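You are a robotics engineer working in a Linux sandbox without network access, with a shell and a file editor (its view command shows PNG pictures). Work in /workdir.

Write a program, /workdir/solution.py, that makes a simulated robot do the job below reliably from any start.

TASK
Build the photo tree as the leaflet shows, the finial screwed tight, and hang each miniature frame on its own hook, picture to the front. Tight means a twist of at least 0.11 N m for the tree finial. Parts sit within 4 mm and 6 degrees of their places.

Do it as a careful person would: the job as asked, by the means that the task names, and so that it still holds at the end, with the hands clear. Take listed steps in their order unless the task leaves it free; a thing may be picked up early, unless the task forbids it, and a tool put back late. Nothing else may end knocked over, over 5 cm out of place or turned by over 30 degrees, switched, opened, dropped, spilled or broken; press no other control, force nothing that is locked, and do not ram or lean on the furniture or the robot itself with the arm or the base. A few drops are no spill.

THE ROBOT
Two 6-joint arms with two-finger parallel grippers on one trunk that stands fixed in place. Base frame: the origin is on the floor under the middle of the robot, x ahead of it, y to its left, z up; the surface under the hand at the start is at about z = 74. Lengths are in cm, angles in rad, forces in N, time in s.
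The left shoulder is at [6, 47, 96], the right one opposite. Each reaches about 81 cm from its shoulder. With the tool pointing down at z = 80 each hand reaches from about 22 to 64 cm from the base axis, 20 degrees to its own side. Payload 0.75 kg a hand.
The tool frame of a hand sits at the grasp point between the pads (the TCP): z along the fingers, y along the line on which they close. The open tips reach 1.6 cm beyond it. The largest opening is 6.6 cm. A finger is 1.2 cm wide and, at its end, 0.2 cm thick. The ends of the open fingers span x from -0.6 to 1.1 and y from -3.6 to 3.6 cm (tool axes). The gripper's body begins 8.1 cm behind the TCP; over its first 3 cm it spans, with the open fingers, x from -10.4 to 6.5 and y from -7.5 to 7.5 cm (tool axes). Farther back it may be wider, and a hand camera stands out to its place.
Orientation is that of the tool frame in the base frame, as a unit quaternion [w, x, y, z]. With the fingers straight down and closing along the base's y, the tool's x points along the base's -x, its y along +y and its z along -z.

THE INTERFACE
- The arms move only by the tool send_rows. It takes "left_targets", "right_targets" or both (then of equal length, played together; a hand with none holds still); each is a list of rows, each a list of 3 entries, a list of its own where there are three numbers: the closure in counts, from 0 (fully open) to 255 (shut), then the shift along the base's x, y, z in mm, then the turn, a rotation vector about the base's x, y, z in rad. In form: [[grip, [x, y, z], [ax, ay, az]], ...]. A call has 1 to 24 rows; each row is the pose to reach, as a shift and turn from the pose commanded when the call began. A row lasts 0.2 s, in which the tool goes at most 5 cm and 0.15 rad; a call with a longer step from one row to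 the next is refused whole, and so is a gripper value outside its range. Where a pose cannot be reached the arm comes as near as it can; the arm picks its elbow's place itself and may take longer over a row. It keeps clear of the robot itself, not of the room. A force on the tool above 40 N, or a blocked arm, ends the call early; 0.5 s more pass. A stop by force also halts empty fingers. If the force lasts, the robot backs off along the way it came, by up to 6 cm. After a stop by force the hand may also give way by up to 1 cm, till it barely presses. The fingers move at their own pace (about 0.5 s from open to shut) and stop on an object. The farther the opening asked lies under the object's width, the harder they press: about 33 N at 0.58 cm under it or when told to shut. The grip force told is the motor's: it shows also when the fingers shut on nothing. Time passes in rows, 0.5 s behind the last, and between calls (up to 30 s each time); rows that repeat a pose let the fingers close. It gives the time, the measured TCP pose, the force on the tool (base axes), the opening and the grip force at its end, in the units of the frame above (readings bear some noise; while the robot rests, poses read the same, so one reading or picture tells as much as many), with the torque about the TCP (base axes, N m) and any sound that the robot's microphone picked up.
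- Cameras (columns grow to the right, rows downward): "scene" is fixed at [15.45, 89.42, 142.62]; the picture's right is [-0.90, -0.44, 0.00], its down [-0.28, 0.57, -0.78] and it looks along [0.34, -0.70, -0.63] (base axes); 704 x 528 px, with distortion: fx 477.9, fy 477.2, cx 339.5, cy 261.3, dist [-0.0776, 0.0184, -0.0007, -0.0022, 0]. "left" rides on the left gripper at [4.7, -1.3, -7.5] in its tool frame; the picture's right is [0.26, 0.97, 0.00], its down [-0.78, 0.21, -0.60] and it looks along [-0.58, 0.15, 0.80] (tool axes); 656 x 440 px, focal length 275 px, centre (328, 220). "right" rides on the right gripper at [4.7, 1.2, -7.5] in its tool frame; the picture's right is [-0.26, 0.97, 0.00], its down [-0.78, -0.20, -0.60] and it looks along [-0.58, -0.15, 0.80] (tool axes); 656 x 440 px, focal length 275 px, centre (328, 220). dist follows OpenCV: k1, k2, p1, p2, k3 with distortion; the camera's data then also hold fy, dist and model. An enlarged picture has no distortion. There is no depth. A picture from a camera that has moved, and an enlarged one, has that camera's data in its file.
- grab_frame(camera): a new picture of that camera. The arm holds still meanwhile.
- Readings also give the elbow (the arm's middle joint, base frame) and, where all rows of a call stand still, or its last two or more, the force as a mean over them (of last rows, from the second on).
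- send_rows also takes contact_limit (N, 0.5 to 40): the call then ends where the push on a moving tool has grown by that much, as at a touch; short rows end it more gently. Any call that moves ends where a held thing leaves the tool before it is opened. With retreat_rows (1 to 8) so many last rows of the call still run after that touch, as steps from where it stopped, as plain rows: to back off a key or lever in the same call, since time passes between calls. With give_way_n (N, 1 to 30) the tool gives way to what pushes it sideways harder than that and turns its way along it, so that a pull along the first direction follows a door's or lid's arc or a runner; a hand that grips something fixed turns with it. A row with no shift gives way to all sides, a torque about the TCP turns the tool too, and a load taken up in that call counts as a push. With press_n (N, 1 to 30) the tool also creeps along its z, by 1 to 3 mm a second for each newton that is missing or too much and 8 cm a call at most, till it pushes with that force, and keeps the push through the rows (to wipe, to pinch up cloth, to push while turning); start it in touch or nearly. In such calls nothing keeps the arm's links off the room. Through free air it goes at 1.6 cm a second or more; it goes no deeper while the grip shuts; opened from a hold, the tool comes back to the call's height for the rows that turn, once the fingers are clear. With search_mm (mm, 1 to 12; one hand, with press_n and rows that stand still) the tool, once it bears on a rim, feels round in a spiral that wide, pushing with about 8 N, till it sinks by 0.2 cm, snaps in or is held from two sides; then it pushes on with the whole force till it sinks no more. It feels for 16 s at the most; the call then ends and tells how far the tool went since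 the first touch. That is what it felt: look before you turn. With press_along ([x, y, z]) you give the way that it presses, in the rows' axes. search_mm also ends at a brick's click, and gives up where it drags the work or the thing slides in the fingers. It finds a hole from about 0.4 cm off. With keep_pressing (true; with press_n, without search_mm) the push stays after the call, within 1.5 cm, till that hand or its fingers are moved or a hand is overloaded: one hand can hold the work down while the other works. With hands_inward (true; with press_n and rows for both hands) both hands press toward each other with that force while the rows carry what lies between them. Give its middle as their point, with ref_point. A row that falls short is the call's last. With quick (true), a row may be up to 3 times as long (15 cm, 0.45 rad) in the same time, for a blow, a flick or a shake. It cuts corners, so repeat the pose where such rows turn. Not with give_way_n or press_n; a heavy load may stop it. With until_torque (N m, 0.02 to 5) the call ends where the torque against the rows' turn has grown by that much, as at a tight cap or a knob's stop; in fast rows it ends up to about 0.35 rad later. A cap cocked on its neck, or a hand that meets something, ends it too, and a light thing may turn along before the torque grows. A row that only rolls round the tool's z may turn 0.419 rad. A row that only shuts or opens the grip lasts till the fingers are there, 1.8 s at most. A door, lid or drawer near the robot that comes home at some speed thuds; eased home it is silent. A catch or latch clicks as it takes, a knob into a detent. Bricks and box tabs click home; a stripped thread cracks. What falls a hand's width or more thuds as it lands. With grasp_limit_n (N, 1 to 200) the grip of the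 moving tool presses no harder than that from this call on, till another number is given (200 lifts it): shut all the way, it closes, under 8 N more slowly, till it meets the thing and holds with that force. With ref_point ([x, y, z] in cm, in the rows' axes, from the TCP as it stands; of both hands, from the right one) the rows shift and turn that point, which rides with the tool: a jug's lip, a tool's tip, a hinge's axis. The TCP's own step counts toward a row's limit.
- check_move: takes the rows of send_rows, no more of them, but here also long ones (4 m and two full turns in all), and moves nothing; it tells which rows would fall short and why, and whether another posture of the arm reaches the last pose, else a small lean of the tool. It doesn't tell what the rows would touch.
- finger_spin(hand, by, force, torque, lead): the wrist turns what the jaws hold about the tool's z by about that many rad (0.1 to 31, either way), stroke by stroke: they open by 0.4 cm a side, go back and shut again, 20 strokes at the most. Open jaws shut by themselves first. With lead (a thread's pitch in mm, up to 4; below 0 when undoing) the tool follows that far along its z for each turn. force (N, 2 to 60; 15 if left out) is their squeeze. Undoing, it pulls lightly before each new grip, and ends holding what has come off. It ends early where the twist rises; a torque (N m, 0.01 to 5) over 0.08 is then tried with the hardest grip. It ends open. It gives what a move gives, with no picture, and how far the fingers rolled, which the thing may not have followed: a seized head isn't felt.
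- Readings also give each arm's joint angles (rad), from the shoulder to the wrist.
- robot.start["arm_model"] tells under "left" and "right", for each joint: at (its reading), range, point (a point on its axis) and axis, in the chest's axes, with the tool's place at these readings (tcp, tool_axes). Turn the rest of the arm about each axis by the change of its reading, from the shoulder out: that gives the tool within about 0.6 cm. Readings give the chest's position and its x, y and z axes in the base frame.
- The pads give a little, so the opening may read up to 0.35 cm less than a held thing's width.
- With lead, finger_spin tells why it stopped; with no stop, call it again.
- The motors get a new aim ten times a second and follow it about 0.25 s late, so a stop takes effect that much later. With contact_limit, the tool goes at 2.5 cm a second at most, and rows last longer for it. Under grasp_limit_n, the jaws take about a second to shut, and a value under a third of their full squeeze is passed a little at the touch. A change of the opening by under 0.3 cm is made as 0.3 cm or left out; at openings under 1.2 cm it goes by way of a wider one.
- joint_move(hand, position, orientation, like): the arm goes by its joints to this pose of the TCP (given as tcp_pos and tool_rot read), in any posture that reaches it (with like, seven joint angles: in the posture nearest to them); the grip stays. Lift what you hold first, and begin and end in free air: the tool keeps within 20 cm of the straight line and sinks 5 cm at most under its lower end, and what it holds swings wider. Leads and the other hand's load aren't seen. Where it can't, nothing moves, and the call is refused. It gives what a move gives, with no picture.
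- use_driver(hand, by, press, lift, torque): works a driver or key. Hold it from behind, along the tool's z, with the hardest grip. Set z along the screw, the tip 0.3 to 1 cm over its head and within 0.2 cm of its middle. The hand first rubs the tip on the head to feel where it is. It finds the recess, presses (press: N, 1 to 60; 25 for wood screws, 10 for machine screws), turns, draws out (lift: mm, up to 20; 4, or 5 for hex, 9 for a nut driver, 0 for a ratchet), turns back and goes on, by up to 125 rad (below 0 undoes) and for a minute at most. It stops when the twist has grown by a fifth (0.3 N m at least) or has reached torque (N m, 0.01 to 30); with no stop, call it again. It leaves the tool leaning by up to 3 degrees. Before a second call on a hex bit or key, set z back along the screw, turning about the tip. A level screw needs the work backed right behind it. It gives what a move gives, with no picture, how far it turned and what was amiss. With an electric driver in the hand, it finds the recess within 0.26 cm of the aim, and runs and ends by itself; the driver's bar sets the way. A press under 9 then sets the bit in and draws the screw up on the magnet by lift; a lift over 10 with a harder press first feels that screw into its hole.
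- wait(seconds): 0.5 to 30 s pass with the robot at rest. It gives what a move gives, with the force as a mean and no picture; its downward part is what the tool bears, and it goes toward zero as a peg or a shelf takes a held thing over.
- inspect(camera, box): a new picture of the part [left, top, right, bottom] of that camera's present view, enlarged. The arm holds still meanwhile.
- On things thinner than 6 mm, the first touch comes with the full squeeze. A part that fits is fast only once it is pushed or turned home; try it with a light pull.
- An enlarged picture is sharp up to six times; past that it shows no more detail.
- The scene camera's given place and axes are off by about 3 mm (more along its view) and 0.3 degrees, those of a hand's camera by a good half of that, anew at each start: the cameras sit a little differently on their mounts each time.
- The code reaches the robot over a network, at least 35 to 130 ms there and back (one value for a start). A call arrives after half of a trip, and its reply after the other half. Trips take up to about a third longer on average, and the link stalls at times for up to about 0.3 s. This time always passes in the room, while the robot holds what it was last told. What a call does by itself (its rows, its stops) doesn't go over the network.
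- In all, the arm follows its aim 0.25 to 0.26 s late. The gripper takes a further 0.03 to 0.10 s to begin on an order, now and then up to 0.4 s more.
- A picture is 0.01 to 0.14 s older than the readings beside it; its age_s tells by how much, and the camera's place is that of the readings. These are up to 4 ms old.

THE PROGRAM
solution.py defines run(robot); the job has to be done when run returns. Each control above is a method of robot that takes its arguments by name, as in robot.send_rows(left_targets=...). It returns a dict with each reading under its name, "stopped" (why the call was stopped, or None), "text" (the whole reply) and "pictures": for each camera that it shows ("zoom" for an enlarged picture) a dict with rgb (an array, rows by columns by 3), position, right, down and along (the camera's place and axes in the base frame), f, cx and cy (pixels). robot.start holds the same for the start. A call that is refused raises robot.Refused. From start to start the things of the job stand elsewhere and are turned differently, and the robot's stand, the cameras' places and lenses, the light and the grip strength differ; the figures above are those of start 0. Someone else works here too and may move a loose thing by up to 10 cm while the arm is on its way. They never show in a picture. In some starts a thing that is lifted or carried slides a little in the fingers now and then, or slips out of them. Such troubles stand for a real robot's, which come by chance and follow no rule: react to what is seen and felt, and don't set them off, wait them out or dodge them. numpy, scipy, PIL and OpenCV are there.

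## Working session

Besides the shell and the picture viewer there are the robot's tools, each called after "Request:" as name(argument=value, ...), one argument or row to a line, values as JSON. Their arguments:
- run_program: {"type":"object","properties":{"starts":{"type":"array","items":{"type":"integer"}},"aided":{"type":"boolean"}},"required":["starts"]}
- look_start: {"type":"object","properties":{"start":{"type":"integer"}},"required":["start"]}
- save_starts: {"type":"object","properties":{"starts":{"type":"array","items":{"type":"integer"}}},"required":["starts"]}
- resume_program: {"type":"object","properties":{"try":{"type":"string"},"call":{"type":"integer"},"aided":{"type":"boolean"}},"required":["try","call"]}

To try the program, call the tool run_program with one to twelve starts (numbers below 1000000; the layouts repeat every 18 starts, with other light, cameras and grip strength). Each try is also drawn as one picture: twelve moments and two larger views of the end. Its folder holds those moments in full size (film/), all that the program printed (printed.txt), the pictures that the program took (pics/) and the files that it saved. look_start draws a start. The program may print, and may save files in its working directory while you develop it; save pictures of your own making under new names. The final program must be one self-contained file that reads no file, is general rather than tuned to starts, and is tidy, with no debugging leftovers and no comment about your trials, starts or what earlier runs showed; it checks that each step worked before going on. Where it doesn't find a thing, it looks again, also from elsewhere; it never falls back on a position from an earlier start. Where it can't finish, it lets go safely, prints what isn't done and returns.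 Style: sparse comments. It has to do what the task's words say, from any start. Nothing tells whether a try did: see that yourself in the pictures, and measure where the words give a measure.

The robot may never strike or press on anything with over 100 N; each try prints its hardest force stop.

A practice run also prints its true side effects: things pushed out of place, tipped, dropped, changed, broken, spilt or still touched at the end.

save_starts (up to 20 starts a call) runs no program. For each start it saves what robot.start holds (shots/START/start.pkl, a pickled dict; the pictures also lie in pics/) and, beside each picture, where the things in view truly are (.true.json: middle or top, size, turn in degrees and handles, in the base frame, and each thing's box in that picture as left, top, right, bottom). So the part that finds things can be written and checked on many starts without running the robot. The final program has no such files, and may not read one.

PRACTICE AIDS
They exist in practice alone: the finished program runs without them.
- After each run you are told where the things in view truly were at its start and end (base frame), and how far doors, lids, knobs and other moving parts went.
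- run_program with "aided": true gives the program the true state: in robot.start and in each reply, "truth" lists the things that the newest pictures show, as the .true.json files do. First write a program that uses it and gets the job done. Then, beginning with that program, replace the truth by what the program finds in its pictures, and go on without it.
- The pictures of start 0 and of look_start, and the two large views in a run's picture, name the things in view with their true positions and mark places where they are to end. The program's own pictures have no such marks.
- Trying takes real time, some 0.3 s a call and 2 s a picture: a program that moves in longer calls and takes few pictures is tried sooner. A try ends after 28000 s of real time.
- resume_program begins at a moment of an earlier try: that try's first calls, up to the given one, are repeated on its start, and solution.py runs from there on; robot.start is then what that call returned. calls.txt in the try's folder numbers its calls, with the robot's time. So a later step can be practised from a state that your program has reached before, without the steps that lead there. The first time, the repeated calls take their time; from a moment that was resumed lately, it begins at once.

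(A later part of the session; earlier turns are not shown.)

View /tmp/m.png

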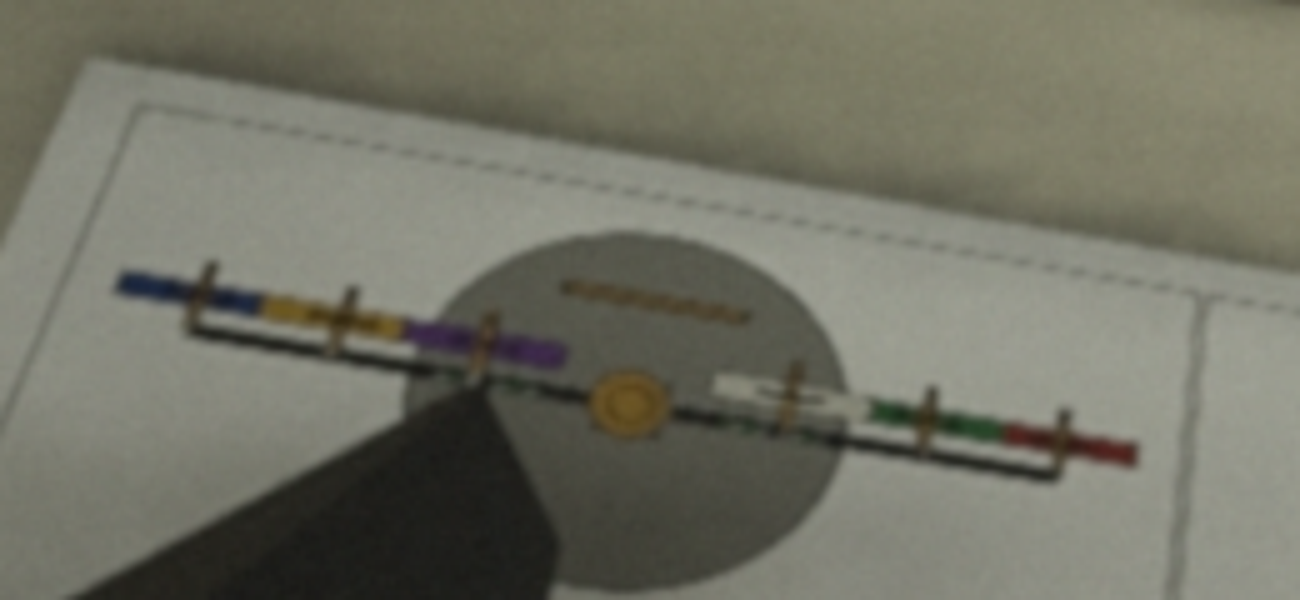

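```bash
cd /workdir; wc -l src/*.py dev/*.py; cat src/j_job.py
```

```text
   132 src/a_geom.py
   147 src/b_models.py
    98 src/c_parts.py
    85 src/d_state.py
   185 src/e_vision.py
   112 src/e_wide.py
   305 src/f_arm.py
   223 src/g_site.py
   205 src/h_plan.py
   221 src/i_find.py
   643 src/j_job.py
     4 dev/all_truth.py
    82 dev/b_models_old.py
    18 dev/calib_an.py
    11 dev/calls.py
    32 dev/colours.py
     7 dev/colours2.py
    18 dev/common.py
    37 dev/data.py
    31 dev/e1.py
    15 dev/e2.py
    33 dev/e3.py
    47 dev/e4.py
     7 dev/ed.py
    51 dev/fake.py
    49 dev/kin0.py
    20 dev/leaf.py
    47 dev/lib0.py
    24 dev/make.py
    23 dev/maps.py
    20 dev/mont.py
    14 dev/palm_view.py
    81 dev/parts0.py
    25 dev/pnp.py
    34 dev/replay.py
    16 dev/servo_an.py
    40 dev/shape.py
    25 dev/show.py
     8 dev/sites.py
    10 dev/stat_insert.py
    20 dev/t_search.py
    17 dev/t_survey.py
   137 dev/vis0.py
    11 dev/vis_check.py
    10 dev/viz.py
    18 dev/why.py
    25 dev/x_collect.py
    25 dev/x_drop.py
    16 dev/x_flip.py
     9 dev/x_leaf.py
    14 dev/x_palm.py
    12 dev/x_plate.py
    21 dev/x_servo.py
    15 dev/x_settle.py
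    32 dev/x_spin.py
    19 dev/x_spin2.py
    12 dev/x_survey.py
     3 dev/x_truth.py
    68 dev/z_debug.py
  3669 total
# ---------------------------------------------------------------- handling

STROKE = 4.2
BAIL = Z * BAIL_TOP
STEADY = {"trunk": [0, 0, 90], "branch": [0, 0, 0, 61, -113], "finial": [0, 90], "frame": [-90, 90], "plate": [-90, 90]}
SLIDE = np.array([0.25, 0.01, 0.25, 0.2 * DEG, 3 * DEG, 0.2 * DEG])


def close_to(thing, point, radius):
    """The points of a thing's surface near a point of its own, in base axes."""
    cloud = thing.model.cloud if thing.model else point[None]
    return apply(thing.T, cloud[norm(cloud - point) < radius])


class Handler(Finder):
    """Takes parts and sets them down, watching them as it does."""

    def watch(self, arm, points, needed, wide=True):
        """Measure from where the arm is: the whole view, then the region round the points from both cameras."""
        if arm.held:
            arm.held.loosen(SLIDE, PINCH)
        for doubt in (0.6, 2, 0):
            views = [self.look(arm.camera)] if wide else []
            views.append(self.look(arm.camera, points))
            if self.lens(self.scene).shows(points).mean() > 0.3:
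                views.append(self.look(self.scene, points))
            marks = {thing: [view[thing].match.mean() for view in views if thing in view and len(view[thing].P) > 14] for thing in needed}
            weak, wide = [thing for thing in needed if min(marks[thing], default=1) < 0.35], True
            if not weak:
                break
            note("WEAK", [(t.name, np.round(marks[t], 2)) for t in weak])  #D
            if doubt and set(weak) & set(self.tree()):
                self.follow_tree(arm.camera)
            for thing in weak:
                if thing is arm.held:
                    thing.loosen(doubt * (3 * SLIDE + spread(0, 0, 4, 4)), PINCH)
                else:
                    self.unsettle(thing, doubt)
        for thing in weak:
            if np.mean(marks[thing]) < 0.42:
                raise Missing(thing)
        return {thing: min(mark, default=9) for thing, mark in marks.items()}  #D

    def unsettle(self, thing, amount):
        """Allow that a thing has moved: within its play if it is in the tree, else with what it stands on."""
        if thing in self.tree():
            self.stir(1.2 * amount, 3 * amount)
            thing.loosen(amount * spread(0.1, 0.15, 1, 3))
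        elif thing.kind in ("board", "foot"):
            thing.loosen(amount * spread(0.5, 0, 0, 3))
        else:
            thing.loosen(amount * spread(0.6, 0.15, 2, 6))
            if thing.parent in (self.branch_board, self.frame_board):
                self.unsettle(thing.parent, amount / 2)

    def tree(self):
        """The parts that the foot carries."""
        things = [self.foot]
        for thing in things:
            things += [t for t in self.things if t.parent is thing]
        return things[1:]

    def stir(self, lean, spin):
        """The pieces of the stem have play, and may have moved within it. Those of the trunk tend to tip together."""
        together = np.zeros((len(self.belief.cov), 2))
        for thing in self.tree():
            if thing.name in STACK:
                thing.loosen(spread(0.005, 0.01 * lean, 0.5 * lean, spin))
                together[thing.at][3:] = thing.base[:2, :3].T * lean * DEG * (thing.kind == "trunk")
            elif thing.kind == "frame":
                thing.loosen(spread(0.02, 0, lean, spin), apply(thing.local, BAIL))
        self.belief.cov += together @ together.T

    def assume_upright(self):
        for thing in self.tree():
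            if thing.name in STACK:
                thing.put(thing.parent, shift(z=STACK[thing.name][1]) @ turn(Z, yaw_of(thing.local)), spread(0.03, 0.03, 0.3, 1))
            elif thing.kind == "frame" and thing.berth:
                thing.put(thing.parent, thing.berth.seat, spread(0.15, 0.05, 0.5, 4), thing.pivot)

    def twists(self):
        return wrap(np.array([yaw_of(self.parts[name].T) for name in KNOTS]) - yaw_of(self.foot.T))

    def follow_tree(self, eye=None):
        """A frame's weight can tip the stem over to the end of its play, or back."""
        tree = self.tree()
        for afresh in (False, True, True):
            if afresh:
                self.assume_upright()
            self.stir(1.6, 1.5)
            views = [self.look(self.scene, np.vstack([outline_of(thing) for thing in tree])), self.look(eye) if eye else {}]
            marks = [s.match.mean() for view in views for t, s in view.items() if t in tree and len(s.P) > 20]
            note("tree", np.round((inv(self.foot.T) @ self.parts["finial"].T)[:2, 3], 2), self.twists(), np.round(sorted(marks)[:3], 2))  #D
            if min(marks, default=1) > 0.35:
                return

    def grip(self, arm, part, grasp, way, back=BACK_OFF, squeeze=200):
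        """Close the hand on a part where it rests; `way` are the poses it is to have afterwards."""
        self.park(self.other(arm))
        self.travel(arm, part.T @ grasp.T @ shift(z=-back), [T @ grasp.T for T in [part.T, *way]], grasp.wide)
        self.unsettle(part, 0.4)
        for ahead, within, tries in ((2.4, 0.2, 2), (0, 0.12, 6)):
            before = apply(part.T @ grasp.T, PINCH)
            match = self.watch(arm, close_to(part, apply(grasp.T, PINCH), 4.5), [part])
            note("confirm", part.name, f"{match.get(part, 0):.2f}", np.round(10 * (apply(part.T @ grasp.T, PINCH) - before), 1))  #D
            if norm(apply(part.T @ grasp.T, PINCH) - before) > 0.8:
                raise Trouble(f"the {part.name} has moved")
            arm.settle(part.T @ grasp.T @ shift(z=-ahead), within, tries=tries)
        miss = gap(arm.T, part.T @ grasp.T)  #D
        arm.jaws(0, grasp_limit_n=squeeze)
        note("gripped", part.name, arm.opening, grasp.width, mm(miss))  #D
        if not max(grasp.width - 0.4, grasp.width / 3) < arm.opening < grasp.width + 0.3:
            self.let_go(arm, grasp.wide, back)
            raise Missing(part)

    def take(self, arm, part, grasp, berth):
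        self.grip(arm, part, grasp, berth.way, berth.back)
        part.pass_to(arm, spread(0.1, 0.1, 1.5, 1.5) * (1 if grasp.firm else 2))
        arm.held, arm.grasp, tool = part, grasp, arm.T
        if berth.kind == "hook":
            self.unhook(arm, berth)
        else:
            arm.line(pose(berth.owner.T[:3, :3] @ berth.shifts[0]) @ tool, 0.8)
            if berth.owner in (self.branch_board, self.frame_board):
                self.unsettle(berth.owner, 0.2)
        local = part.local  #D
        match = self.watch(arm, outline_of(part), [part]).get(part, 0)
        note("in hand", part.name, f"{match:.2f}", mm(gap(part.local, local)))  #D
        if part.tumbled:
            self.read_face(part, self.shoot(arm.camera, outline_of(part)))

    def unhook(self, arm, berth):
        lift, out = berth.shifts
        for _ in range(4):
            arm.settle(self.tool_for(arm, berth, lift), 0.2, apply(arm.held.local, BAIL), 2)
            self.follow_tree(arm.camera)
            self.measure(arm, berth, BAIL, False)
            if self.offset(arm, berth, BAIL)[2] > 0.75:
                break
        arm.line(self.tool_for(arm, berth, out), 0.8)

    def let_go(self, arm, opening, back=BACK_OFF):
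        arm.jaws(opening)
        arm.held = None
        arm.line(arm.T @ shift(z=-back))

    def leave(self, arm, berth, sigma):
        part = arm.held
        self.place(part, berth.owner, berth.seat, sigma, berth)
        self.let_go(arm, arm.grasp.wide, berth.back)
        if berth.kind == "hook":
            self.follow_tree(arm.camera)
        match = self.watch(arm, outline_of(part), [part]).get(part, 0)
        note("left", part.name, f"{match:.2f}", mm(gap(part.local, berth.seat)))  #D

    def tool_for(self, arm, berth, d):
        """The tool pose that holds the part shifted by d from its seat."""
        return berth.base @ pose(d) @ berth.seat @ inv(arm.held.local)

    def approach(self, arm, berth):
        seated = self.tool_for(arm, berth, 0 * Z)
        self.travel(arm, self.tool_for(arm, berth, berth.shifts[-1]), [seated, seated @ shift(z=-berth.back)])

    def offset(self, arm, berth, point=0 * Z):
        return gap(inv(berth.base) @ arm.held.T @ pose(point), berth.seat @ pose(point))

    def measure(self, arm, berth, point, wide=True):
        """Look at a point of the held part and at the place where it is to go."""
        part, local = arm.held, arm.held.local
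        points = np.vstack([close_to(part, point, 3.3), close_to(berth.owner, apply(berth.seat, point), 3.3)])
        match = self.watch(arm, points, [part, berth.owner], wide)
        note("measure", f"{match.get(part, 0):.2f} {match.get(berth.owner, 0):.2f}", mm(self.offset(arm, berth)), "slid", mm(gap(part.local, local)), f"doubt {part.doubt(berth.owner, point):.3f}")  #D

    def sink(self, arm, berth, aside, step=0.4):
        """Lower the part toward its seat till it stops."""
        stalls, height = 0, self.offset(arm, berth)[2]
        while stalls < 2 and height > -0.3:
            before = height
            arm.line(self.tool_for(arm, berth, aside + Z * (height - step)), 0.4, touching=True)
            height = self.offset(arm, berth)[2]
            stalls = stalls + 1 + (height < 0.15) if before - height < 0.1 else 0
            note("  down", mm(self.offset(arm, berth)), arm.reply[arm.name + "_wrist_force"])  #D

    def coax(self, arm, berth, entry):
        """Nudge a flat part across its slot till the lower corner drops in, then along it to the end, and straighten it."""
        origin, along = arm.held.local[:3, 3], berth.seat[:3, 0]
        for _ in range(7):
            self.unsettle(berth.owner, 0.15)
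            self.measure(arm, berth, 0 * Z, False)
            miss = self.offset(arm, entry)[:3]
            if miss[2] > 0.42:
                arm.urge(-0.25 * np.sign(miss[1]) * berth.base[:3, 1], origin)
            elif miss @ along < 0.2:
                arm.urge(0.3 * berth.T[:3, 0], origin)
            else:
                self.sink(arm, entry, 0.35 * along)
                return self.sink(arm, berth, 0.05 * along)

    def insert(self, arm, berth):
        """Slide the held part down onto a tenon or into a slot. If it catches, try a little to each side."""
        origin, entry = arm.held.local[:3, 3], berth
        if arm.held.kind in ("plate", "frame"):
            # A flat part goes in by one corner, and the end of the slot then lines it up.
            entry = peg(berth.owner, shift(z=berth.depth - 0.24) @ berth.seat @ shift(x=-0.25) @ turn(Y, 6), 0.55)
        self.approach(arm, berth)
        self.measure(arm, berth, 0 * Z)
        for aside in 0.07 * np.array([0 * X, 0 * X, -Y, Y, X, -X, 0 * X]):
            arm.settle(self.tool_for(arm, entry, Z * (entry.depth + 0.45)), 0.15, origin, 3)
            self.measure(arm, berth, 0 * Z, False)
            arm.settle(self.tool_for(arm, entry, aside + Z * (entry.depth + 0.15)), 0.06, origin, 8, (1, 1, 2.5))
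            note("ready", mm(self.offset(arm, entry)))  #D
            self.sink(arm, entry, aside)
            if entry is not berth:
                self.coax(arm, berth, entry)
            self.measure(arm, berth, 0 * Z, False)
            if self.offset(arm, berth)[2] < max(0.2, berth.depth - 0.9):
                return
        raise Trouble(f"the {arm.held.name} does not go in")

    def hang(self, arm, berth):
        lift, out = berth.shifts
        self.approach(arm, berth)
        self.stir(0.7, 1)
        self.measure(arm, berth, BAIL - Z)
        for d, within in ((out + Y * 0.9, 0.15), (lift, 0.2), (Z * 0.15, 0.15)):
            for _ in range(3):
                arm.settle(self.tool_for(arm, berth, d), within, apply(arm.held.local, BAIL), 4)
                self.stir(0.3, 0.3)
                self.measure(arm, berth, BAIL - Z, False)
                miss = abs(self.offset(arm, berth, BAIL)[:3] - d)
                if (miss < (0.4, 0.7, 0.45)).all():
                    break
            else:
                raise Trouble(f"the {arm.held.name} frame misses its hook")

    def lay(self, arm, berth):
        self.approach(arm, berth)
        self.measure(arm, berth, 0 * Z)
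        arm.settle(self.tool_for(arm, berth, Z * 0.5), 0.2, arm.held.local[:3, 3], 3)
        self.sink(arm, berth, 0 * Z)

    def set_down(self, arm, berth):
        how, doubt = {"hook": (self.hang, spread(0.15, 0.1, 0.5, 4)),
                      "table": (self.lay, spread(0.3, 0.1, 2, 4))}.get(berth.kind, (self.insert, spread(0.05, 0.15, 1.5, 3)))
        try:
            how(arm, berth)
        except Trouble:
            if arm.holds() and norm(self.offset(arm, berth)[:3]) < norm(berth.shifts[-1]) - 0.5:
                start = self.offset(arm, berth)[:3] * (1, 1, 0)
                for d in berth.shifts:
                    arm.line(self.tool_for(arm, berth, start + d), 0.8)
            raise
        self.leave(arm, berth, doubt)


# ---------------------------------------------------------------- the job

def in_way(model, T, sweep, margin):
    return any(FOOT.clearance(apply(inv(at) @ T, model.cloud), margin) < margin for at in sweep)


class Job(Handler):
    def __init__(self, robot):
        super().__init__(robot)
        self.surveyed, self.site, self.done = False, None, []

    def plan(self, part, goals, stops, patience=2):
        holder = next((arm for arm in self.arms if arm.held is part), None)
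        start = None if holder else self.berth_of(part)
        planner = Planner(self, part, holder)
        found = planner.plan(start, goals)
        for enough in [8] + [np.inf] * patience:
            if not found or found[-1] > enough:
                stops += self.stops_for(part)
                found = planner.plan(start, goals, stops, 4)
< truncated lines 337-414 >
...ts[name], side) for name, side in HOOKS.values()]
            stops += [peg(board, shift(*at, BOARD_TOP) @ R, 1.0, 0.5) for at in HOLDERS for R in turns]
            others = np.array([apply(t.T, t.model.centre) for t in self.things if t.kind == "frame" and t is not part])
            stops = [stop for stop in stops if norm(others - apply(stop.T, part.model.centre)).min() > 4]
        if part.kind == "plate":
            stops = [peg(board, shift(*PLATE_SPOT, BOARD_TOP) @ R, 0.8) for R in turns]
        return stops + (self.free_spots(part) if part.tumbled or not stops else [])

    def goals_for(self, name):
        parts = self.parts
        if name in HOOKS:
            return [hook(parts[HOOKS[name][0]], HOOKS[name][1])]
        if name == "plate":
            return [peg(self.foot, shift(0, SLOT_Y, FOOT_TOP - SLOT_DEPTH), SLOT_DEPTH)]
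        if name == "finial":
            return [stud(parts["threaded trunk"])]
        owner, height, depth = STACK[name]
        square = 90 * round((yaw_of(self.foot.T) - yaw_of(parts[owner].T)) / 90)
        turns = (0, 90, 180, 270) if parts[name].kind == "trunk" else (0,)
        return [peg(parts[owner], shift(z=height) @ turn(Z, square + a), depth, 3 * (a > 0)) for a in turns]

    def rehearse(self, site, bound):
        """What the job would cost with the foot at this site. The steps that are most often cramped come first."""
        kept, whole = [(t, t.parent, t.local) for t in self.things], 0
        for name in ("finial", "plate", "threaded trunk", "long", *HOOKS):
            self.foot.local = site
            for earlier in ORDER[:ORDER.index(name)]:
                goal = self.goals_for(earlier)[0]
                self.parts[earlier].parent, self.parts[earlier].local = goal.owner, goal.seat
            part, goals = self.parts[name], self.goals_for(name)
            found = self.plan(part, goals, [], 0) if part.kind in ("frame", "plate") else Planner(self, part).plan(goals[0], goals[:1])
            whole += found[-1] * (1.5 if name == "plate" else 0.5) if found else 60
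            if name == "finial":
                whole += min(1.5 * self.spinner(goals[0].T)[0], 100)
                whole += 20 * (not Planner(self, part).plan(self.berth_of(part), [self.berth_of(part)]))
            for thing, parent, local in kept:
                thing.parent, thing.local = parent, local
            if whole > bound:
                break
        return whole

    def choose_site(self):
        """Where the foot should stand so that both arms reach what they have to."""
        room = Room(self, self.left, [t for t in self.things if t.kind != "board"])
        best, least, front = self.foot.T, np.inf, max(self.table.T[0, 3] + 7.2, 36.5)
        for x, reach, yaw in grid(front + np.array([0, 1.5, 3]), (51, 52, 50, 52.6, 49), (20, 12)):
            y = self.left.shoulder[1] - np.sqrt(max(reach ** 2 - (x - self.left.shoulder[0]) ** 2, 0))
            site = pose((x, y, TABLE)) @ turn(Z, yaw - 90)
            if room.to_things(FOOT, site, 1) > 0.7:
                cost = self.rehearse(site, least - yaw / 5) + yaw / 5
                note("site", x, y, yaw, f"{cost:.1f}")  #D
                if cost < least:
                    best, least = site, cost
        return best

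    def spinner(self, T):
        """Cost, arm and grasp for turning a finial at this pose: upright, the wrist wound back for a stroke."""
        options = []
        for arm in self.arms:
            grasp = Grasp(Z * 2.0, X, -Z, 0, 2.56, 0, 0.9, pinch=Z * 0.7)
            wound = np.nan_to_num(arm.angles(T @ grasp.T)[0, 5]) * arm.side - STROKE / 2
            grasp.T = grasp.T @ turn(Z, wound / DEG)
            options.append((arm.strain(np.array([T @ grasp.T @ shift(z=-back) for back in (0, 2.6)])).max(0)[0], arm, grasp))
        return min(options, key=lambda option: option[0])

    def stroke(self, arm, steps):
        """Turn the gripped finial by one stroke of the wrist. Tells whether it came tight."""
        twists = [0, 0]
        for _ in range(steps):
            arm.roll(STROKE / steps, 0.1 / steps)
            twists.append(arm.twist())
            if twists[-1] > 0.26 or min(twists[-3:]) > 0.17:
                note("tight", np.round(twists[2:], 2))  #D
                return True
        note("stroke", np.round(twists[2:], 2), arm.opening)  #D
        return False

    def screw(self):
        finial = self.parts["finial"]
        _, arm, grasp = self.spinner(finial.T)
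        self.grip(arm, finial, grasp, [], 2.6, squeeze=24)
        try:
            for _ in range(16):
                wound = arm.q[5]
                if self.stroke(arm, 3 if finial.local[2, 3] > TRUNK_TOP + HUB_TOP + 0.2 else 15):
                    snap(self, "tight")  #D
                    arm.roll(-0.5)
                    return self.untwist(arm)
                arm.jaws(grasp.wide)
                arm.roll((arm.q[5] - wound) * arm.side)
                finial.nudge(np.r_[0, 0, -0.07 * (finial.local[2, 3] > TRUNK_TOP + HUB_TOP), 0, 0, 0])
                finial.loosen(spread(0.02, 0.06, 0.3, 0))
                self.stir(0.2, 1.5)
                self.watch(arm, close_to(finial, 0 * Z, 3.3), [finial], False)
                note("finial at", np.round(finial.local[:3, 3] - Z * 7.5, 2), mm(gap(arm.T, finial.T @ grasp.T)), self.twists())  #D
                arm.settle(finial.T @ grasp.T, 0.12)
                arm.jaws(0)
            raise Trouble("the finial does not come tight")
        finally:
            self.let_go(arm, grasp.wide + 0.7, 2.6)

    def untwist(self, arm):
        """Tightening winds up the play in the stem. Rock the finial till the branches are square with the foot."""
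        self.stir(0.3, 3)
        for aim in (8, -4, 0, 0):
            self.look(self.scene, np.vstack([outline_of(self.parts[name]) for name in KNOTS]))
            self.look(arm.camera)
            angle = np.clip(self.twists()[-1] - aim, -20, 20)
            note("twists", self.twists(), arm.twist())  #D
            arm.roll(angle * DEG)
            for name in ("lower trunk", "upper trunk", "threaded trunk"):
                self.parts[name].nudge(np.r_[0, 0, 0, 0, 0, -angle * DEG / 3])
            self.stir(0.2, 0.5 + abs(angle) / 8)
        note("twists", self.twists(), arm.twist())  #D

    def drag(self, goal):
        """Slide the foot by its tenon toward the goal. It is too heavy to lift."""
        foot, d = self.foot, gap(goal, self.foot.T)
        start, *stops = [Berth("table", self.table, inv(self.table.T) @ nudged(foot.T, d * share), [0 * Z], 15 * (1 - share))
                         for share in (0, 1, 0.8, 0.6, 0.4, 0.2)]
        planner = Planner(self, foot)
        for _, grasp in planner.options:
            grasp.cost -= abs(unit(d[:3]) @ (foot.T @ grasp.T)[:3, 1])
        found = planner.plan(start, stops)
        if not found:
            raise Trouble("the foot is out of reach")
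        arm, grasp, goal = *found[:2], found[2].T
        self.grip(arm, foot, grasp, [goal], squeeze=200 if grasp.firm else 14)
        foot.pass_to(arm, spread(0.1, 0.01, 0.1, 1))
        try:
            for _ in range(3):
                d = gap(goal, foot.T) * (1, 1, 1, 0, 0, 1)
                if norm(d[:2]) > 0.4 or abs(d[5]) > 3 * DEG:
                    arm.line(nudged(foot.T, d) @ inv(foot.local), 0.8, touching=True)
                    note("drag", mm(gap(foot.T, goal)), arm.reply[arm.name + "_wrist_force"], arm.opening)  #D
            arm.slack_off()
        finally:
            foot.put(None, pose(np.r_[foot.T[:2, 3], TABLE], levelled(foot.T)), np.zeros(6))
            self.let_go(arm, grasp.wide)
            self.lose(foot)
        if not self.pin_down(foot, foot.T, []):
            raise Missing(foot)
        note("foot", mm(gap(foot.T, goal)))  #D

    def place_foot(self):
        self.site = self.choose_site() if self.site is None else self.site
        for _ in range(4):
            d = gap(self.site, self.foot.T)
            if norm(d[:2]) < 0.8 and abs(d[5]) < 4 * DEG:
                return
            sweep = [nudged(self.foot.T, d * share) for share in np.linspace(0.1, 1, 10)]
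            for part in [t for t in self.things if t.parent is None and t.kind not in ("board", "foot")]:
                if in_way(part.model, part.T, sweep, 0.8):
                    self.set_down(*self.bring(part, self.free_spots(part, sweep)))
            self.drag(self.site)

    def seated(self, name):
        part, point = self.parts[name], pose(BAIL if name in HOOKS else 0 * Z)
        room = {"frame": (0.5, 1.3, 0.5, 20, 20, 35), "finial": (0.4, 0.4, 0.8, 12, 12, 360)}.get(part.kind, (0.3, 0.3, 0.3, 6, 6, 10))
        return part in self.things and any(
            part.parent is goal.owner and (abs(gap(part.local @ point, goal.seat @ point)) < room * spread(1, 1, 1, 1)).all()
            for goal in self.goals_for(name))

    def square_up(self):
        """Take the tree by its finial and set the stem upright, the branches square with the foot."""
        finial = self.parts["finial"]
        _, arm, grasp = self.spinner(finial.T)
        self.grip(arm, finial, grasp, [], 2.6, squeeze=24)
        try:
            tool = inv(finial.T) @ arm.T
            self.assume_upright()
            arm.settle(finial.T @ tool, 0.15, tries=3, touching=True)
            self.untwist(arm)
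        finally:
            self.let_go(arm, grasp.wide + 0.7, 2.6)
        self.follow_tree(arm.camera)

    def inspect(self):
        """Look the finished tree over from two sides. Tells whether it stands as it should."""
        self.review()
        self.look(self.gaze(apply(self.foot.T, 16 * Z), 28) or self.scene)
        for arm in self.arms:
            self.park(arm)
        self.look(self.scene, np.vstack([outline_of(thing) for thing in self.tree()]))
        self.done = [name for name in self.done if name not in HOOKS or self.seated(name)]
        top = inv(self.foot.T) @ self.parts["finial"].T
        note("FINAL", np.round(top[:2, 3], 2), self.twists(), [round(wrap(yaw_of(self.parts[n].T) - yaw_of(self.foot.T))) for n in HOOKS], len(self.done))  #D
        if norm(top[:2, 3]) > 0.3 or abs(self.twists()).max() > 3.5:
            self.square_up()
            return False
        return set(ORDER) <= set(self.done)

    def mount(self, name):
        if not self.seated(name):
            self.set_down(*self.bring(self.parts[name], self.goals_for(name)))
        if not self.seated(name):
            raise Trouble(f"the {name} does not sit right")
        if name == "finial":
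            snap(self, "on stud")  #D
            self.screw()

    def relocate(self, thing):
        """Find a thing again, first near its last place."""
        note("RELOCATE", thing.name)  #D
        centre = apply(thing.T, thing.model.centre)
        berths = self.homes(thing) + [thing.berth] * bool(thing.berth)
        if thing.name in ORDER and all(name in self.done for name in ORDER[:min(ORDER.index(thing.name), len(STACK))]):
            berths += self.goals_for(thing.name) + (self.stops_for(thing) if thing.kind in ("frame", "plate") else [])
        near = [apply(berth.T, thing.model.centre) for berth in berths]
        self.locate(thing, [np.vstack([patch(centre, 13)] + [p for p in near if norm((p - centre)[:2]) < 13])], berths)
        if thing.name in self.done and (thing is self.foot and not self.tree() or thing is not self.foot and not self.seated(thing.name)):
            self.done.remove(thing.name)

    def review(self):
        """Look over the whole workplace and find what is no longer where it was."""
        for thing in self.things:
            if thing.parent not in self.arms:
                self.unsettle(thing, 0.15)
        if self.tree():
            self.follow_tree()
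        amiss = []
        for group in ([t for t in self.things if t.T[1, 3] * side > -8] for side in (1, -1)):
            seen = self.look(self.scene, np.vstack([outline_of(t) for t in group]), 2)
            amiss += [t for t in group if t in seen and len(seen[t].P) > 12 and seen[t].match.mean() < 0.3 and t.parent not in self.arms]
            note("review", {t.name[:5]: f"{s.match.mean():.2f}" for t, s in seen.items() if s.match.mean() < 0.5})  #D
        for thing in sorted(set(amiss), key=lambda t: -t.model.radius * (1 + (t.kind in ("board", "foot")))):
            seen = self.look(self.scene, outline_of(thing), 2)
            if thing in seen and seen[thing].match.mean() < 0.35:
                self.relocate(thing)

    def recover(self, trouble):
        """Get the hands free and learn how things stand."""
        for arm in self.arms:
            if arm.held and not arm.holds():
                part, arm.held = arm.held, None
                self.place(part, None, part.T, np.zeros(6))
                self.lose(part)
            if not arm.held and Room(self, arm).freedom(arm.true_angles(arm.q), arm.opening) < 1:
                self.let_go(arm, min(arm.opening + 0.6, OPEN), 3)
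        if isinstance(trouble, Missing) and trouble.args[0].parent not in self.arms:
            self.lose(trouble.args[0])
        for arm in self.arms:
            self.park(arm)
        self.review()
        for thing in list(self.lost):
            self.relocate(thing)

    def work(self):
        """Go through the steps that are still to do."""
        for name in ["foot", *ORDER]:
            if name not in self.done:
                snap(self, name)  #D
                self.place_foot() if name == "foot" else self.mount(name)
                self.done.append(name)
        for arm in self.arms:
            self.park(arm)

    def give_up(self):
        for arm in self.arms:
            with contextlib.suppress(Trouble, self.robot.Refused):
                if arm.held:
                    self.set_down(*self.bring(arm.held, self.free_spots(arm.held)))
            with contextlib.suppress(Trouble, self.robot.Refused):
                if arm.held:
                    self.let_go(arm, OPEN, 2)
                self.park(arm)
        print("Not done:", ", ".join(name for name in ORDER if name not in self.done) or "the tree does not stand square")

    def build(self):
        trouble, setbacks = None, []
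        while setbacks.count(len(self.done)) < 9:
            try:
                if not self.surveyed:
                    self.survey()
                elif trouble:
                    self.recover(trouble)
                self.surveyed, trouble = True, None
                self.work()
                if self.inspect():
                    return
            except (Trouble, self.robot.Refused) as error:
                trouble = error
                note("TROUBLE", repr(error)[:200], getattr(error.args[0], "name", ""))  #D
                print("TROUBLE", _BASE + len(_LOG), self.done[-1:], getattr(error.args[0], "name", repr(error)[:100]))  #D
                snap(self, "trouble")  #D
            setbacks.append(len(self.done))
        self.give_up()


def run(robot):
    Job(robot).build()
```

```bash
cd /workdir; cat src/f_arm.py
```

```text
# ---------------------------------------------------------------- the arms

UPPER, ELBOW_OFFSET, FORE, WRIST = 30.0, 5.955, 30.0, 19.97
LOW = np.array([-1.6, -1.7, 0.36, -2.95, -1.72, -2.95])
HIGH = np.array([2.2, 1.15, 2.95, 2.95, 2.12, 2.95])
LEVER = np.array([45.0, 50.0, 35.0, 12.0, 20.0, 8.0])
DOWN = np.diag([-1.0, 1, -1, 1])
COUNTS = ((0, 0.99, 1.9, 3.51, 4.99, OPEN), (255, 215, 180, 120, 60, 0))


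def about_y(a):
    c, s = np.cos(a), np.sin(a)
    return np.array([[c, 0, s], [0, 1, 0], [-s, 0, c]])


def about_z(a):
    c, s = np.cos(a), np.sin(a)
    return np.array([[c, -s, 0], [s, c, 0], [0, 0, 1]])


def facing(yaw, pitch):
    """Fingers down, then leaned by `pitch` degrees toward the heading `yaw`."""
    return turn(Z, yaw) @ turn(Y, -pitch) @ DOWN


class Linkage:
    """The nominal kinematics of one arm."""

    def __init__(self, side):
        self.side, self.shoulder = side, np.array([6.0, 47.0 * side, 96.0])

    def chain(self, q):
        """The tool's pose, and a point and the direction of each joint's axis."""
        R1 = about_z(-self.side * q[0])
        R3 = R1 @ about_y(q[1] + q[2])
        R4 = R3 @ about_z(-self.side * q[3])
        R6 = R4 @ about_y(q[4]) @ about_z(-self.side * q[5])
        elbow = self.shoulder + R1 @ about_y(q[1]) @ (ELBOW_OFFSET, 0, UPPER)
        wrist = elbow + FORE * R3[:, 2]
        points = np.array([self.shoulder, self.shoulder, elbow, wrist, wrist, wrist])
        axes = np.array([-self.side * Z, R1[:, 1], R1[:, 1], -self.side * R3[:, 2], R4[:, 1], -self.side * R6[:, 2]])
        return pose(wrist + WRIST * R6[:, 2], R6), points, axes

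    def angles(self, T):
        """For each tool pose the two postures with the elbow up, the wrist bent either way; NaN out of reach."""
        x, y, h = np.moveaxis(T[..., :3, 3] - WRIST * T[..., :3, 2] - self.shoulder, -1, 0)
        r, upper = np.hypot(x, y), np.hypot(UPPER, ELBOW_OFFSET)
        cos = (r * r + h * h - upper ** 2 - FORE ** 2) / (2 * upper * FORE)
        bend = np.arccos(np.where(abs(cos) < 1, cos, np.nan))
        heading, lead = np.arctan2(y, x), np.arctan2(ELBOW_OFFSET, UPPER)
        lift = np.arctan2(r, h) - np.arctan2(FORE * np.sin(bend), upper + FORE * cos)
        c, s, cp, sp = np.cos(heading), np.sin(heading), np.cos(lift + bend), np.sin(lift + bend)
        forearm = np.stack([np.stack(v, -1) for v in ((c * cp, s * cp, -sp), (-s, c, 0 * c), (c * sp, s * sp, cp))], -2)
        M = forearm @ T[..., :3, :3]
        roll, spin = np.arctan2(M[..., 1, 2], M[..., 0, 2]), np.arctan2(M[..., 2, 1], -M[..., 2, 0])
        q = np.stack([-self.side * heading, lift - lead, bend + lead, -self.side * roll,
                      np.arccos(np.clip(M[..., 2, 2], -1, 1)), -self.side * spin], -1)
        return np.stack([q, q * (1, 1, 1, 1, -1, 1) - np.copysign((0, 0, 0, np.pi, 0, np.pi), q)], -2)

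    def strain(self, T):
        """A cost for working in these postures. It grows toward the joints' limits and toward a straight wrist."""
        q = self.angles(T)
        room = np.minimum(q - LOW, HIGH - q)
        room[..., 4] = np.minimum(room[..., 4], abs(q[..., 4]) - 0.14)
        cost = (np.maximum(1 - room / (0.3, 0.3, 0.5, 0.3, 0.3, 0.3), 0) ** 2).sum(-1) * 2
        return np.where((room > 0).all(-1), cost + 0.1 * abs(q[..., 3]) + 0.1 * abs(q[..., 5]), np.inf)

    def load(self, q):
        """Gravity's torque on each joint, in N m."""
        T, points, axes = self.chain(q)
        centres = np.array([(points[1] + points[2]) / 2, (points[2] + points[3]) / 2, points[3] + 8 * T[:3, 2]])
        weights = np.array([[8, 8, 9], [8, 8, 9], [0, 8, 9], [0, 0, 9], [0, 0, 9], [0, 0, 0]]) / 100
        arm = weights @ centres - weights.sum(1)[:, None] * points
        return arm[:, 0] * axes[:, 1] - arm[:, 1] * axes[:, 0]

    def balls(self, q):
        """Centres and radii of spheres round the links, the last three round the hand."""
        T, points, _ = self.chain(q)
        t = np.linspace(0, 1, 7)[:, None]
        centres = np.vstack([points[1] + t * (points[2] - points[1]), points[2] + t[1:] * (points[3] - points[2]),
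                             apply(T, [(0, 0, -16), (-1.5, 0, -10), (0, 0, -3)])])
        return centres, np.array([7, 5, 4, 4, 4, 5, 6, 6, 5, 4.5, 4.5, 5, 4.5, 5.5, 9.5, 6])


class Arm(Linkage):
    """An arm whose joints stick, sag and read a little wrong. `T` is where its tool truly is."""

    WOBBLE = np.array([2.0, 2.5, 2.5, 4.0, 4.0, 4.0]) / 1000
    NOISE = np.array([0.5, 0.5, 0.6, 0.8, 0.8, 0.8]) / 1000

    def __init__(self, robot, belief, name):
        super().__init__(1 if name == "left" else -1)
        self.robot, self.belief, self.name = robot, belief, name
        # Joint offsets, joint flex under gravity, the shoulder's place, and what changes from move to move.
        sigma = np.r_[np.full(6, 0.03), 0, 0.002, 0.004, 0.01, 0.01, 0, np.full(3, 0.25), self.WOBBLE]
        self.error, self.at = np.zeros(len(sigma)), belief.add(self, sigma)
        self.slack, self.count, self.held, self.dropped = np.zeros(6), 0, None, False
        self.read(robot.start)
        self.command, self.astray = self.aim(), True
        self.mount = inv(self.T) @ camera_pose(robot.start["pictures"][name])
        self.camera = Thing(belief, name, None, self, self.mount, spread(0.15, 0.15, 0.25, 0.25))
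        self.fingers = Thing(belief, "fingers", None, self, np.eye(4), spread(0.02, 0.02, 0.1, 0.1))

    def read(self, reply):
        self.q = np.delete(reply[self.name + "_joint angles"], 2)
        self.opening, self.reply = reply[self.name + "_grip_width"], reply
        turned = Rotation.from_quat(np.roll(reply[self.name + "_tool_rot"], -1)).as_matrix()
        self.refine(pose(reply[self.name + "_tcp_pos"], turned), 0.5)

    def refine(self, tool, turn_weight):
        """Joint angles are rounded; the tool's pose tells them more finely."""
        T, points, axes = self.chain(self.q)
        weight = np.r_[np.full(3, 0.1), np.full(3, turn_weight)]
        J = np.vstack([cross(axes, T[:3, 3] - points).T, axes.T]) * weight[:, None]
        self.q = self.q + np.linalg.solve(J.T @ J + np.eye(6), J.T @ (gap(tool, T) * weight))
        self.frames = None

    def true_angles(self, q):
        return q + self.error[:6] + self.error[6:12] * self.load(q) + self.error[15:]

    def true_chain(self, q):
        T, points, axes = self.chain(self.true_angles(q))
        return pose(self.error[12:15]) @ T, points + self.error[12:15], axes

    @property
    def T(self):
        self.frames = self.frames or self.true_chain(self.q)
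        return self.frames[0]

    @property
    def bend(self):
        return int(self.true_angles(self.q)[4] < 0)

    def outline(self, eye, q=None):
        """The models that may hide things from this camera, each with its pose and a margin."""
        T, points, _ = self.true_chain(self.q if q is None else q)
        shapes = [(finger_model(round(self.opening, 1)), T, 0.15)]
        if eye is not self.camera:
            shapes.append((palm_model(self.side), T, 0.0))
            shapes += [(LINK, pointing(a, b - a), 0.0) for a, b in ((points[1], points[2]), (points[2], points[3]))]
        return shapes

    def jacobian(self):
        _, points, axes = self.frames or self.true_chain(self.q)
        screws = np.vstack([cross(points, axes).T, axes.T])
        J = np.zeros((6, len(self.belief.cov)))
        J[:, self.at] = np.hstack([screws, screws * self.load(self.q), np.eye(6, 3), screws])
        return J

    def nudge(self, d):
        self.error, self.frames = self.error + d, None

    def posture(self, T, bend=None):
        """The joint readings at which the tool truly has this pose, the wrist bent as now unless told."""
        angles = self.angles(pose(-self.error[12:15]) @ T)[self.bend if bend is None else bend]
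        if not ((angles > LOW - 0.1) & (angles < HIGH + 0.1)).all():
            raise Trouble(f"the {self.name} arm cannot reach there")
        q = angles
        for _ in range(2):
            q = q + angles - self.true_angles(q)
        return q

    def play(self, q):
        """Per joint: how far it hangs below its aim, and half the width of the band in which it sticks."""
        load = self.load(q)
        return (np.array([0, 2.9, 0, 0, 0, 0]) * load / 1000,
                (np.array([2.2, 8, 5.5, 1.7, 2.2, 2]) + np.array([0, 1.45, 0, 0, 0, 0]) * abs(load)) / 1000)

    def aim(self):
        return self.q - self.play(self.q)[0] + self.slack

    def moved(self, reply, aim, command):
        before = self.q
        self.read(reply)
        self.shaken(norm((self.q - before) * LEVER))
        sag = self.play(self.q)[0]
        self.command, self.slack = command, aim + sag - self.q
        self.dropped |= "left the tool" in (reply["stopped"] or "")
        if reply["stopped"] or "out of reach" in reply["text"] or abs(self.slack).max() > 0.4:
            note("ASTRAY", self.slack, self.q, reply["stopped"] or reply["text"][-300:])  #D
            self.command, self.slack, self.astray = self.q, sag, True
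            raise Stopped(reply["stopped"] or f"the {self.name} arm fell short")

    def send(self, aims, **how):
        """One call through these joint aims."""
        bias, origin = self.command - self.aim(), self.chain(self.command)[0]
        steps = [gap(self.chain(a + bias)[0], origin) for a in aims]
        rows = [[int(self.count), (10 * d[:3]).tolist(), d[3:].tolist()] for d in steps]
        self.moved(self.robot.send_rows(**{self.name + "_targets": rows}, **how), aims[-1], aims[-1] + bias)

    def swing(self, q):
        """A move by the joints. It leaves the commanded pose known."""
        aim = q - self.play(q)[0]
        T = self.chain(aim)[0]
        turned = np.roll(Rotation.from_matrix(T[:3, :3]).as_quat(), 1)
        reply = self.robot.joint_move(hand=self.name, position=T[:3, 3].tolist(), orientation=turned.tolist(),
                                      like=np.insert(aim, 2, 0).tolist())
        self.astray = False
        self.moved(reply, aim, aim)

    def drive(self, path, pace=3.0, touching=False, **how):
        """Follow these postures, leading each joint by its play."""
        aims, q, slack, way, leg = [], self.q, self.slack, np.zeros(6), np.zeros(6)
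        for goal in path:
            sag, band = self.play(goal)
            step = np.where(abs(goal - q) * LEVER > 0.012, goal - q, 0)
            now = np.sign(step)
            leg = np.where(now * way < 0, 0, leg) + abs(step)
            way = np.where(now != 0, now, way)
            slack = np.where(now != 0, now * np.maximum(0.85 * band, now * slack), slack)
            if not aims:
                aims.append(q - self.play(q)[0] + slack)
            q = q + step
            aims.append(q - sag + slack)
        aims += [aims[-1]] * 3
        while aims:
            rows, last = [], self.aim()
            while aims and len(rows) < 24:
                n, over = 1, np.inf
                while over > 1:
                    step = (aims[0] - last) / n
                    d = gap(self.chain(last + step)[0], self.chain(last)[0])
                    over = max(norm(d[:3]) / pace, norm(d[3:]) / min(0.05 * pace, 0.12), abs(step).max() / 0.15)
                    n = int(n * over) + 1 if over > 1 else n
                last = last + step
                rows.append(last)
                aims = aims[n == 1:]
            self.send(rows, **how)
        if not touching:
            pulled = (way != 0) & (way * (q - self.q) < leg - 0.0007)
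            self.slack = np.where(pulled, way * self.play(self.q)[1], self.slack)

    def line(self, T, pace=1.5, **how):
        """Move the tool straight to this pose."""
        start, d = self.T, gap(T, self.T)
        n = int(max(norm(d[:3]) / pace, norm(d[3:]) / 0.1)) + 1
        path = np.array([self.posture(nudged(start, d * i / n)) for i in range(1, n + 1)])
        if abs(np.diff(np.vstack([self.q, path]), axis=0)).max() > 0.7:
            raise Trouble(f"the {self.name} wrist would have to flip")
        self.drive(path, max(pace, 1.0) * 1.3, **how)

    def settle(self, T, within=0.1, point=PINCH, tries=6, give=(1, 1, 1), **how):
        """Bring the tool to this pose. `point` is the place on it that matters; `give` widens `within` per axis."""
        weight = 1 / np.r_[within * np.array(give), np.full(3, 0.008 + 0.05 * within)]
        for k in range(tries):
            miss = gap(T @ pose(point), self.T @ pose(point)) * weight
            if norm(miss) < 1 + 0.12 * k:
                return True
            # Turning the shoulder or the elbow back is coarse, so the other joints make up small errors.
            _, points, axes = self.frames
            J = np.vstack([cross(axes, apply(self.T, point) - points).T, axes.T]) * weight[:, None]
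            way = np.sign(self.slack) * (0, 1, 1, 0, 0, 0)
            fine = lsq_linear(J, miss, (np.where(way > 0, 0, -1), np.where(way < 0, 0, 1)), "bvls")
            if norm(fine.fun) < 0.7 and norm(fine.x * LEVER) < 0.8:
                self.drive([self.q + fine.x], **how)
            else:
                self.line(T, **how)
        return False

    def urge(self, d, point):
        """Push a point of the tool aside by the light joints alone, so that the arm keeps pressing down."""
        _, points, axes = self.true_chain(self.q)
        J = np.vstack([cross(axes, apply(self.T, point) - points).T * np.c_[1, 1, 0.3].T, 5 * axes.T]) * (1, 0, 0, 1, 1, 1)
        self.send([self.aim() + np.linalg.pinv(J)[:, :3] @ d] * 2)

    def roll(self, angle, advance=0.0):
        """Turn the last joint, a positive angle screwing in, while the tool advances along its axis."""
        n = int(abs(angle) / 0.14) + 1
        d = self.posture(self.T @ shift(z=advance)) - self.q - self.side * angle * np.eye(6)[5]
        aims = [self.aim() + d * min(i / n, 1) for i in range(1, n + 2)]
        for i in range(0, len(aims), 24):
            self.send(aims[i:i + 24])

    def twist(self):
        """The torque, in N m, with which the hand screws in."""
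        return -self.T[:3, 2] @ self.reply[self.name + "_ft_torque"]

    def slack_off(self):
        """Stop pushing: no joint is left aiming beyond its play."""
        band = self.play(self.q)[1]
        self.send([self.aim() - self.slack + np.clip(self.slack, -0.5 * band, 0.5 * band)])

    def jaws(self, opening, **how):
        self.count, self.dropped = round(np.interp(opening, *COUNTS)), False
        self.send([self.aim()] * 2, **how)

    def parked(self):
        """The posture in which the arm waits. With a part in hand it stays where it is."""
        return self.q if self.held else self.rest

    def holds(self):
        return bool(self.held) and self.opening > max(0.8 * self.grasp.width - 0.45, 0.1) and not self.dropped

    def shaken(self, travel):
        keep = np.exp(-travel / 15)
        wobble = slice(self.at.stop - 6, self.at.stop)
        self.error[15:] *= keep
        self.belief.fade(wobble, keep, np.hypot(self.WOBBLE * np.sqrt(1 - keep ** 2), self.NOISE * min(travel * 5, 1)))
        self.frames = None


def camera_pose(shot):
    return pose(shot["position"], Rotation.from_matrix(np.array([shot["right"], shot["down"], shot["along"]]).T).as_matrix())
```

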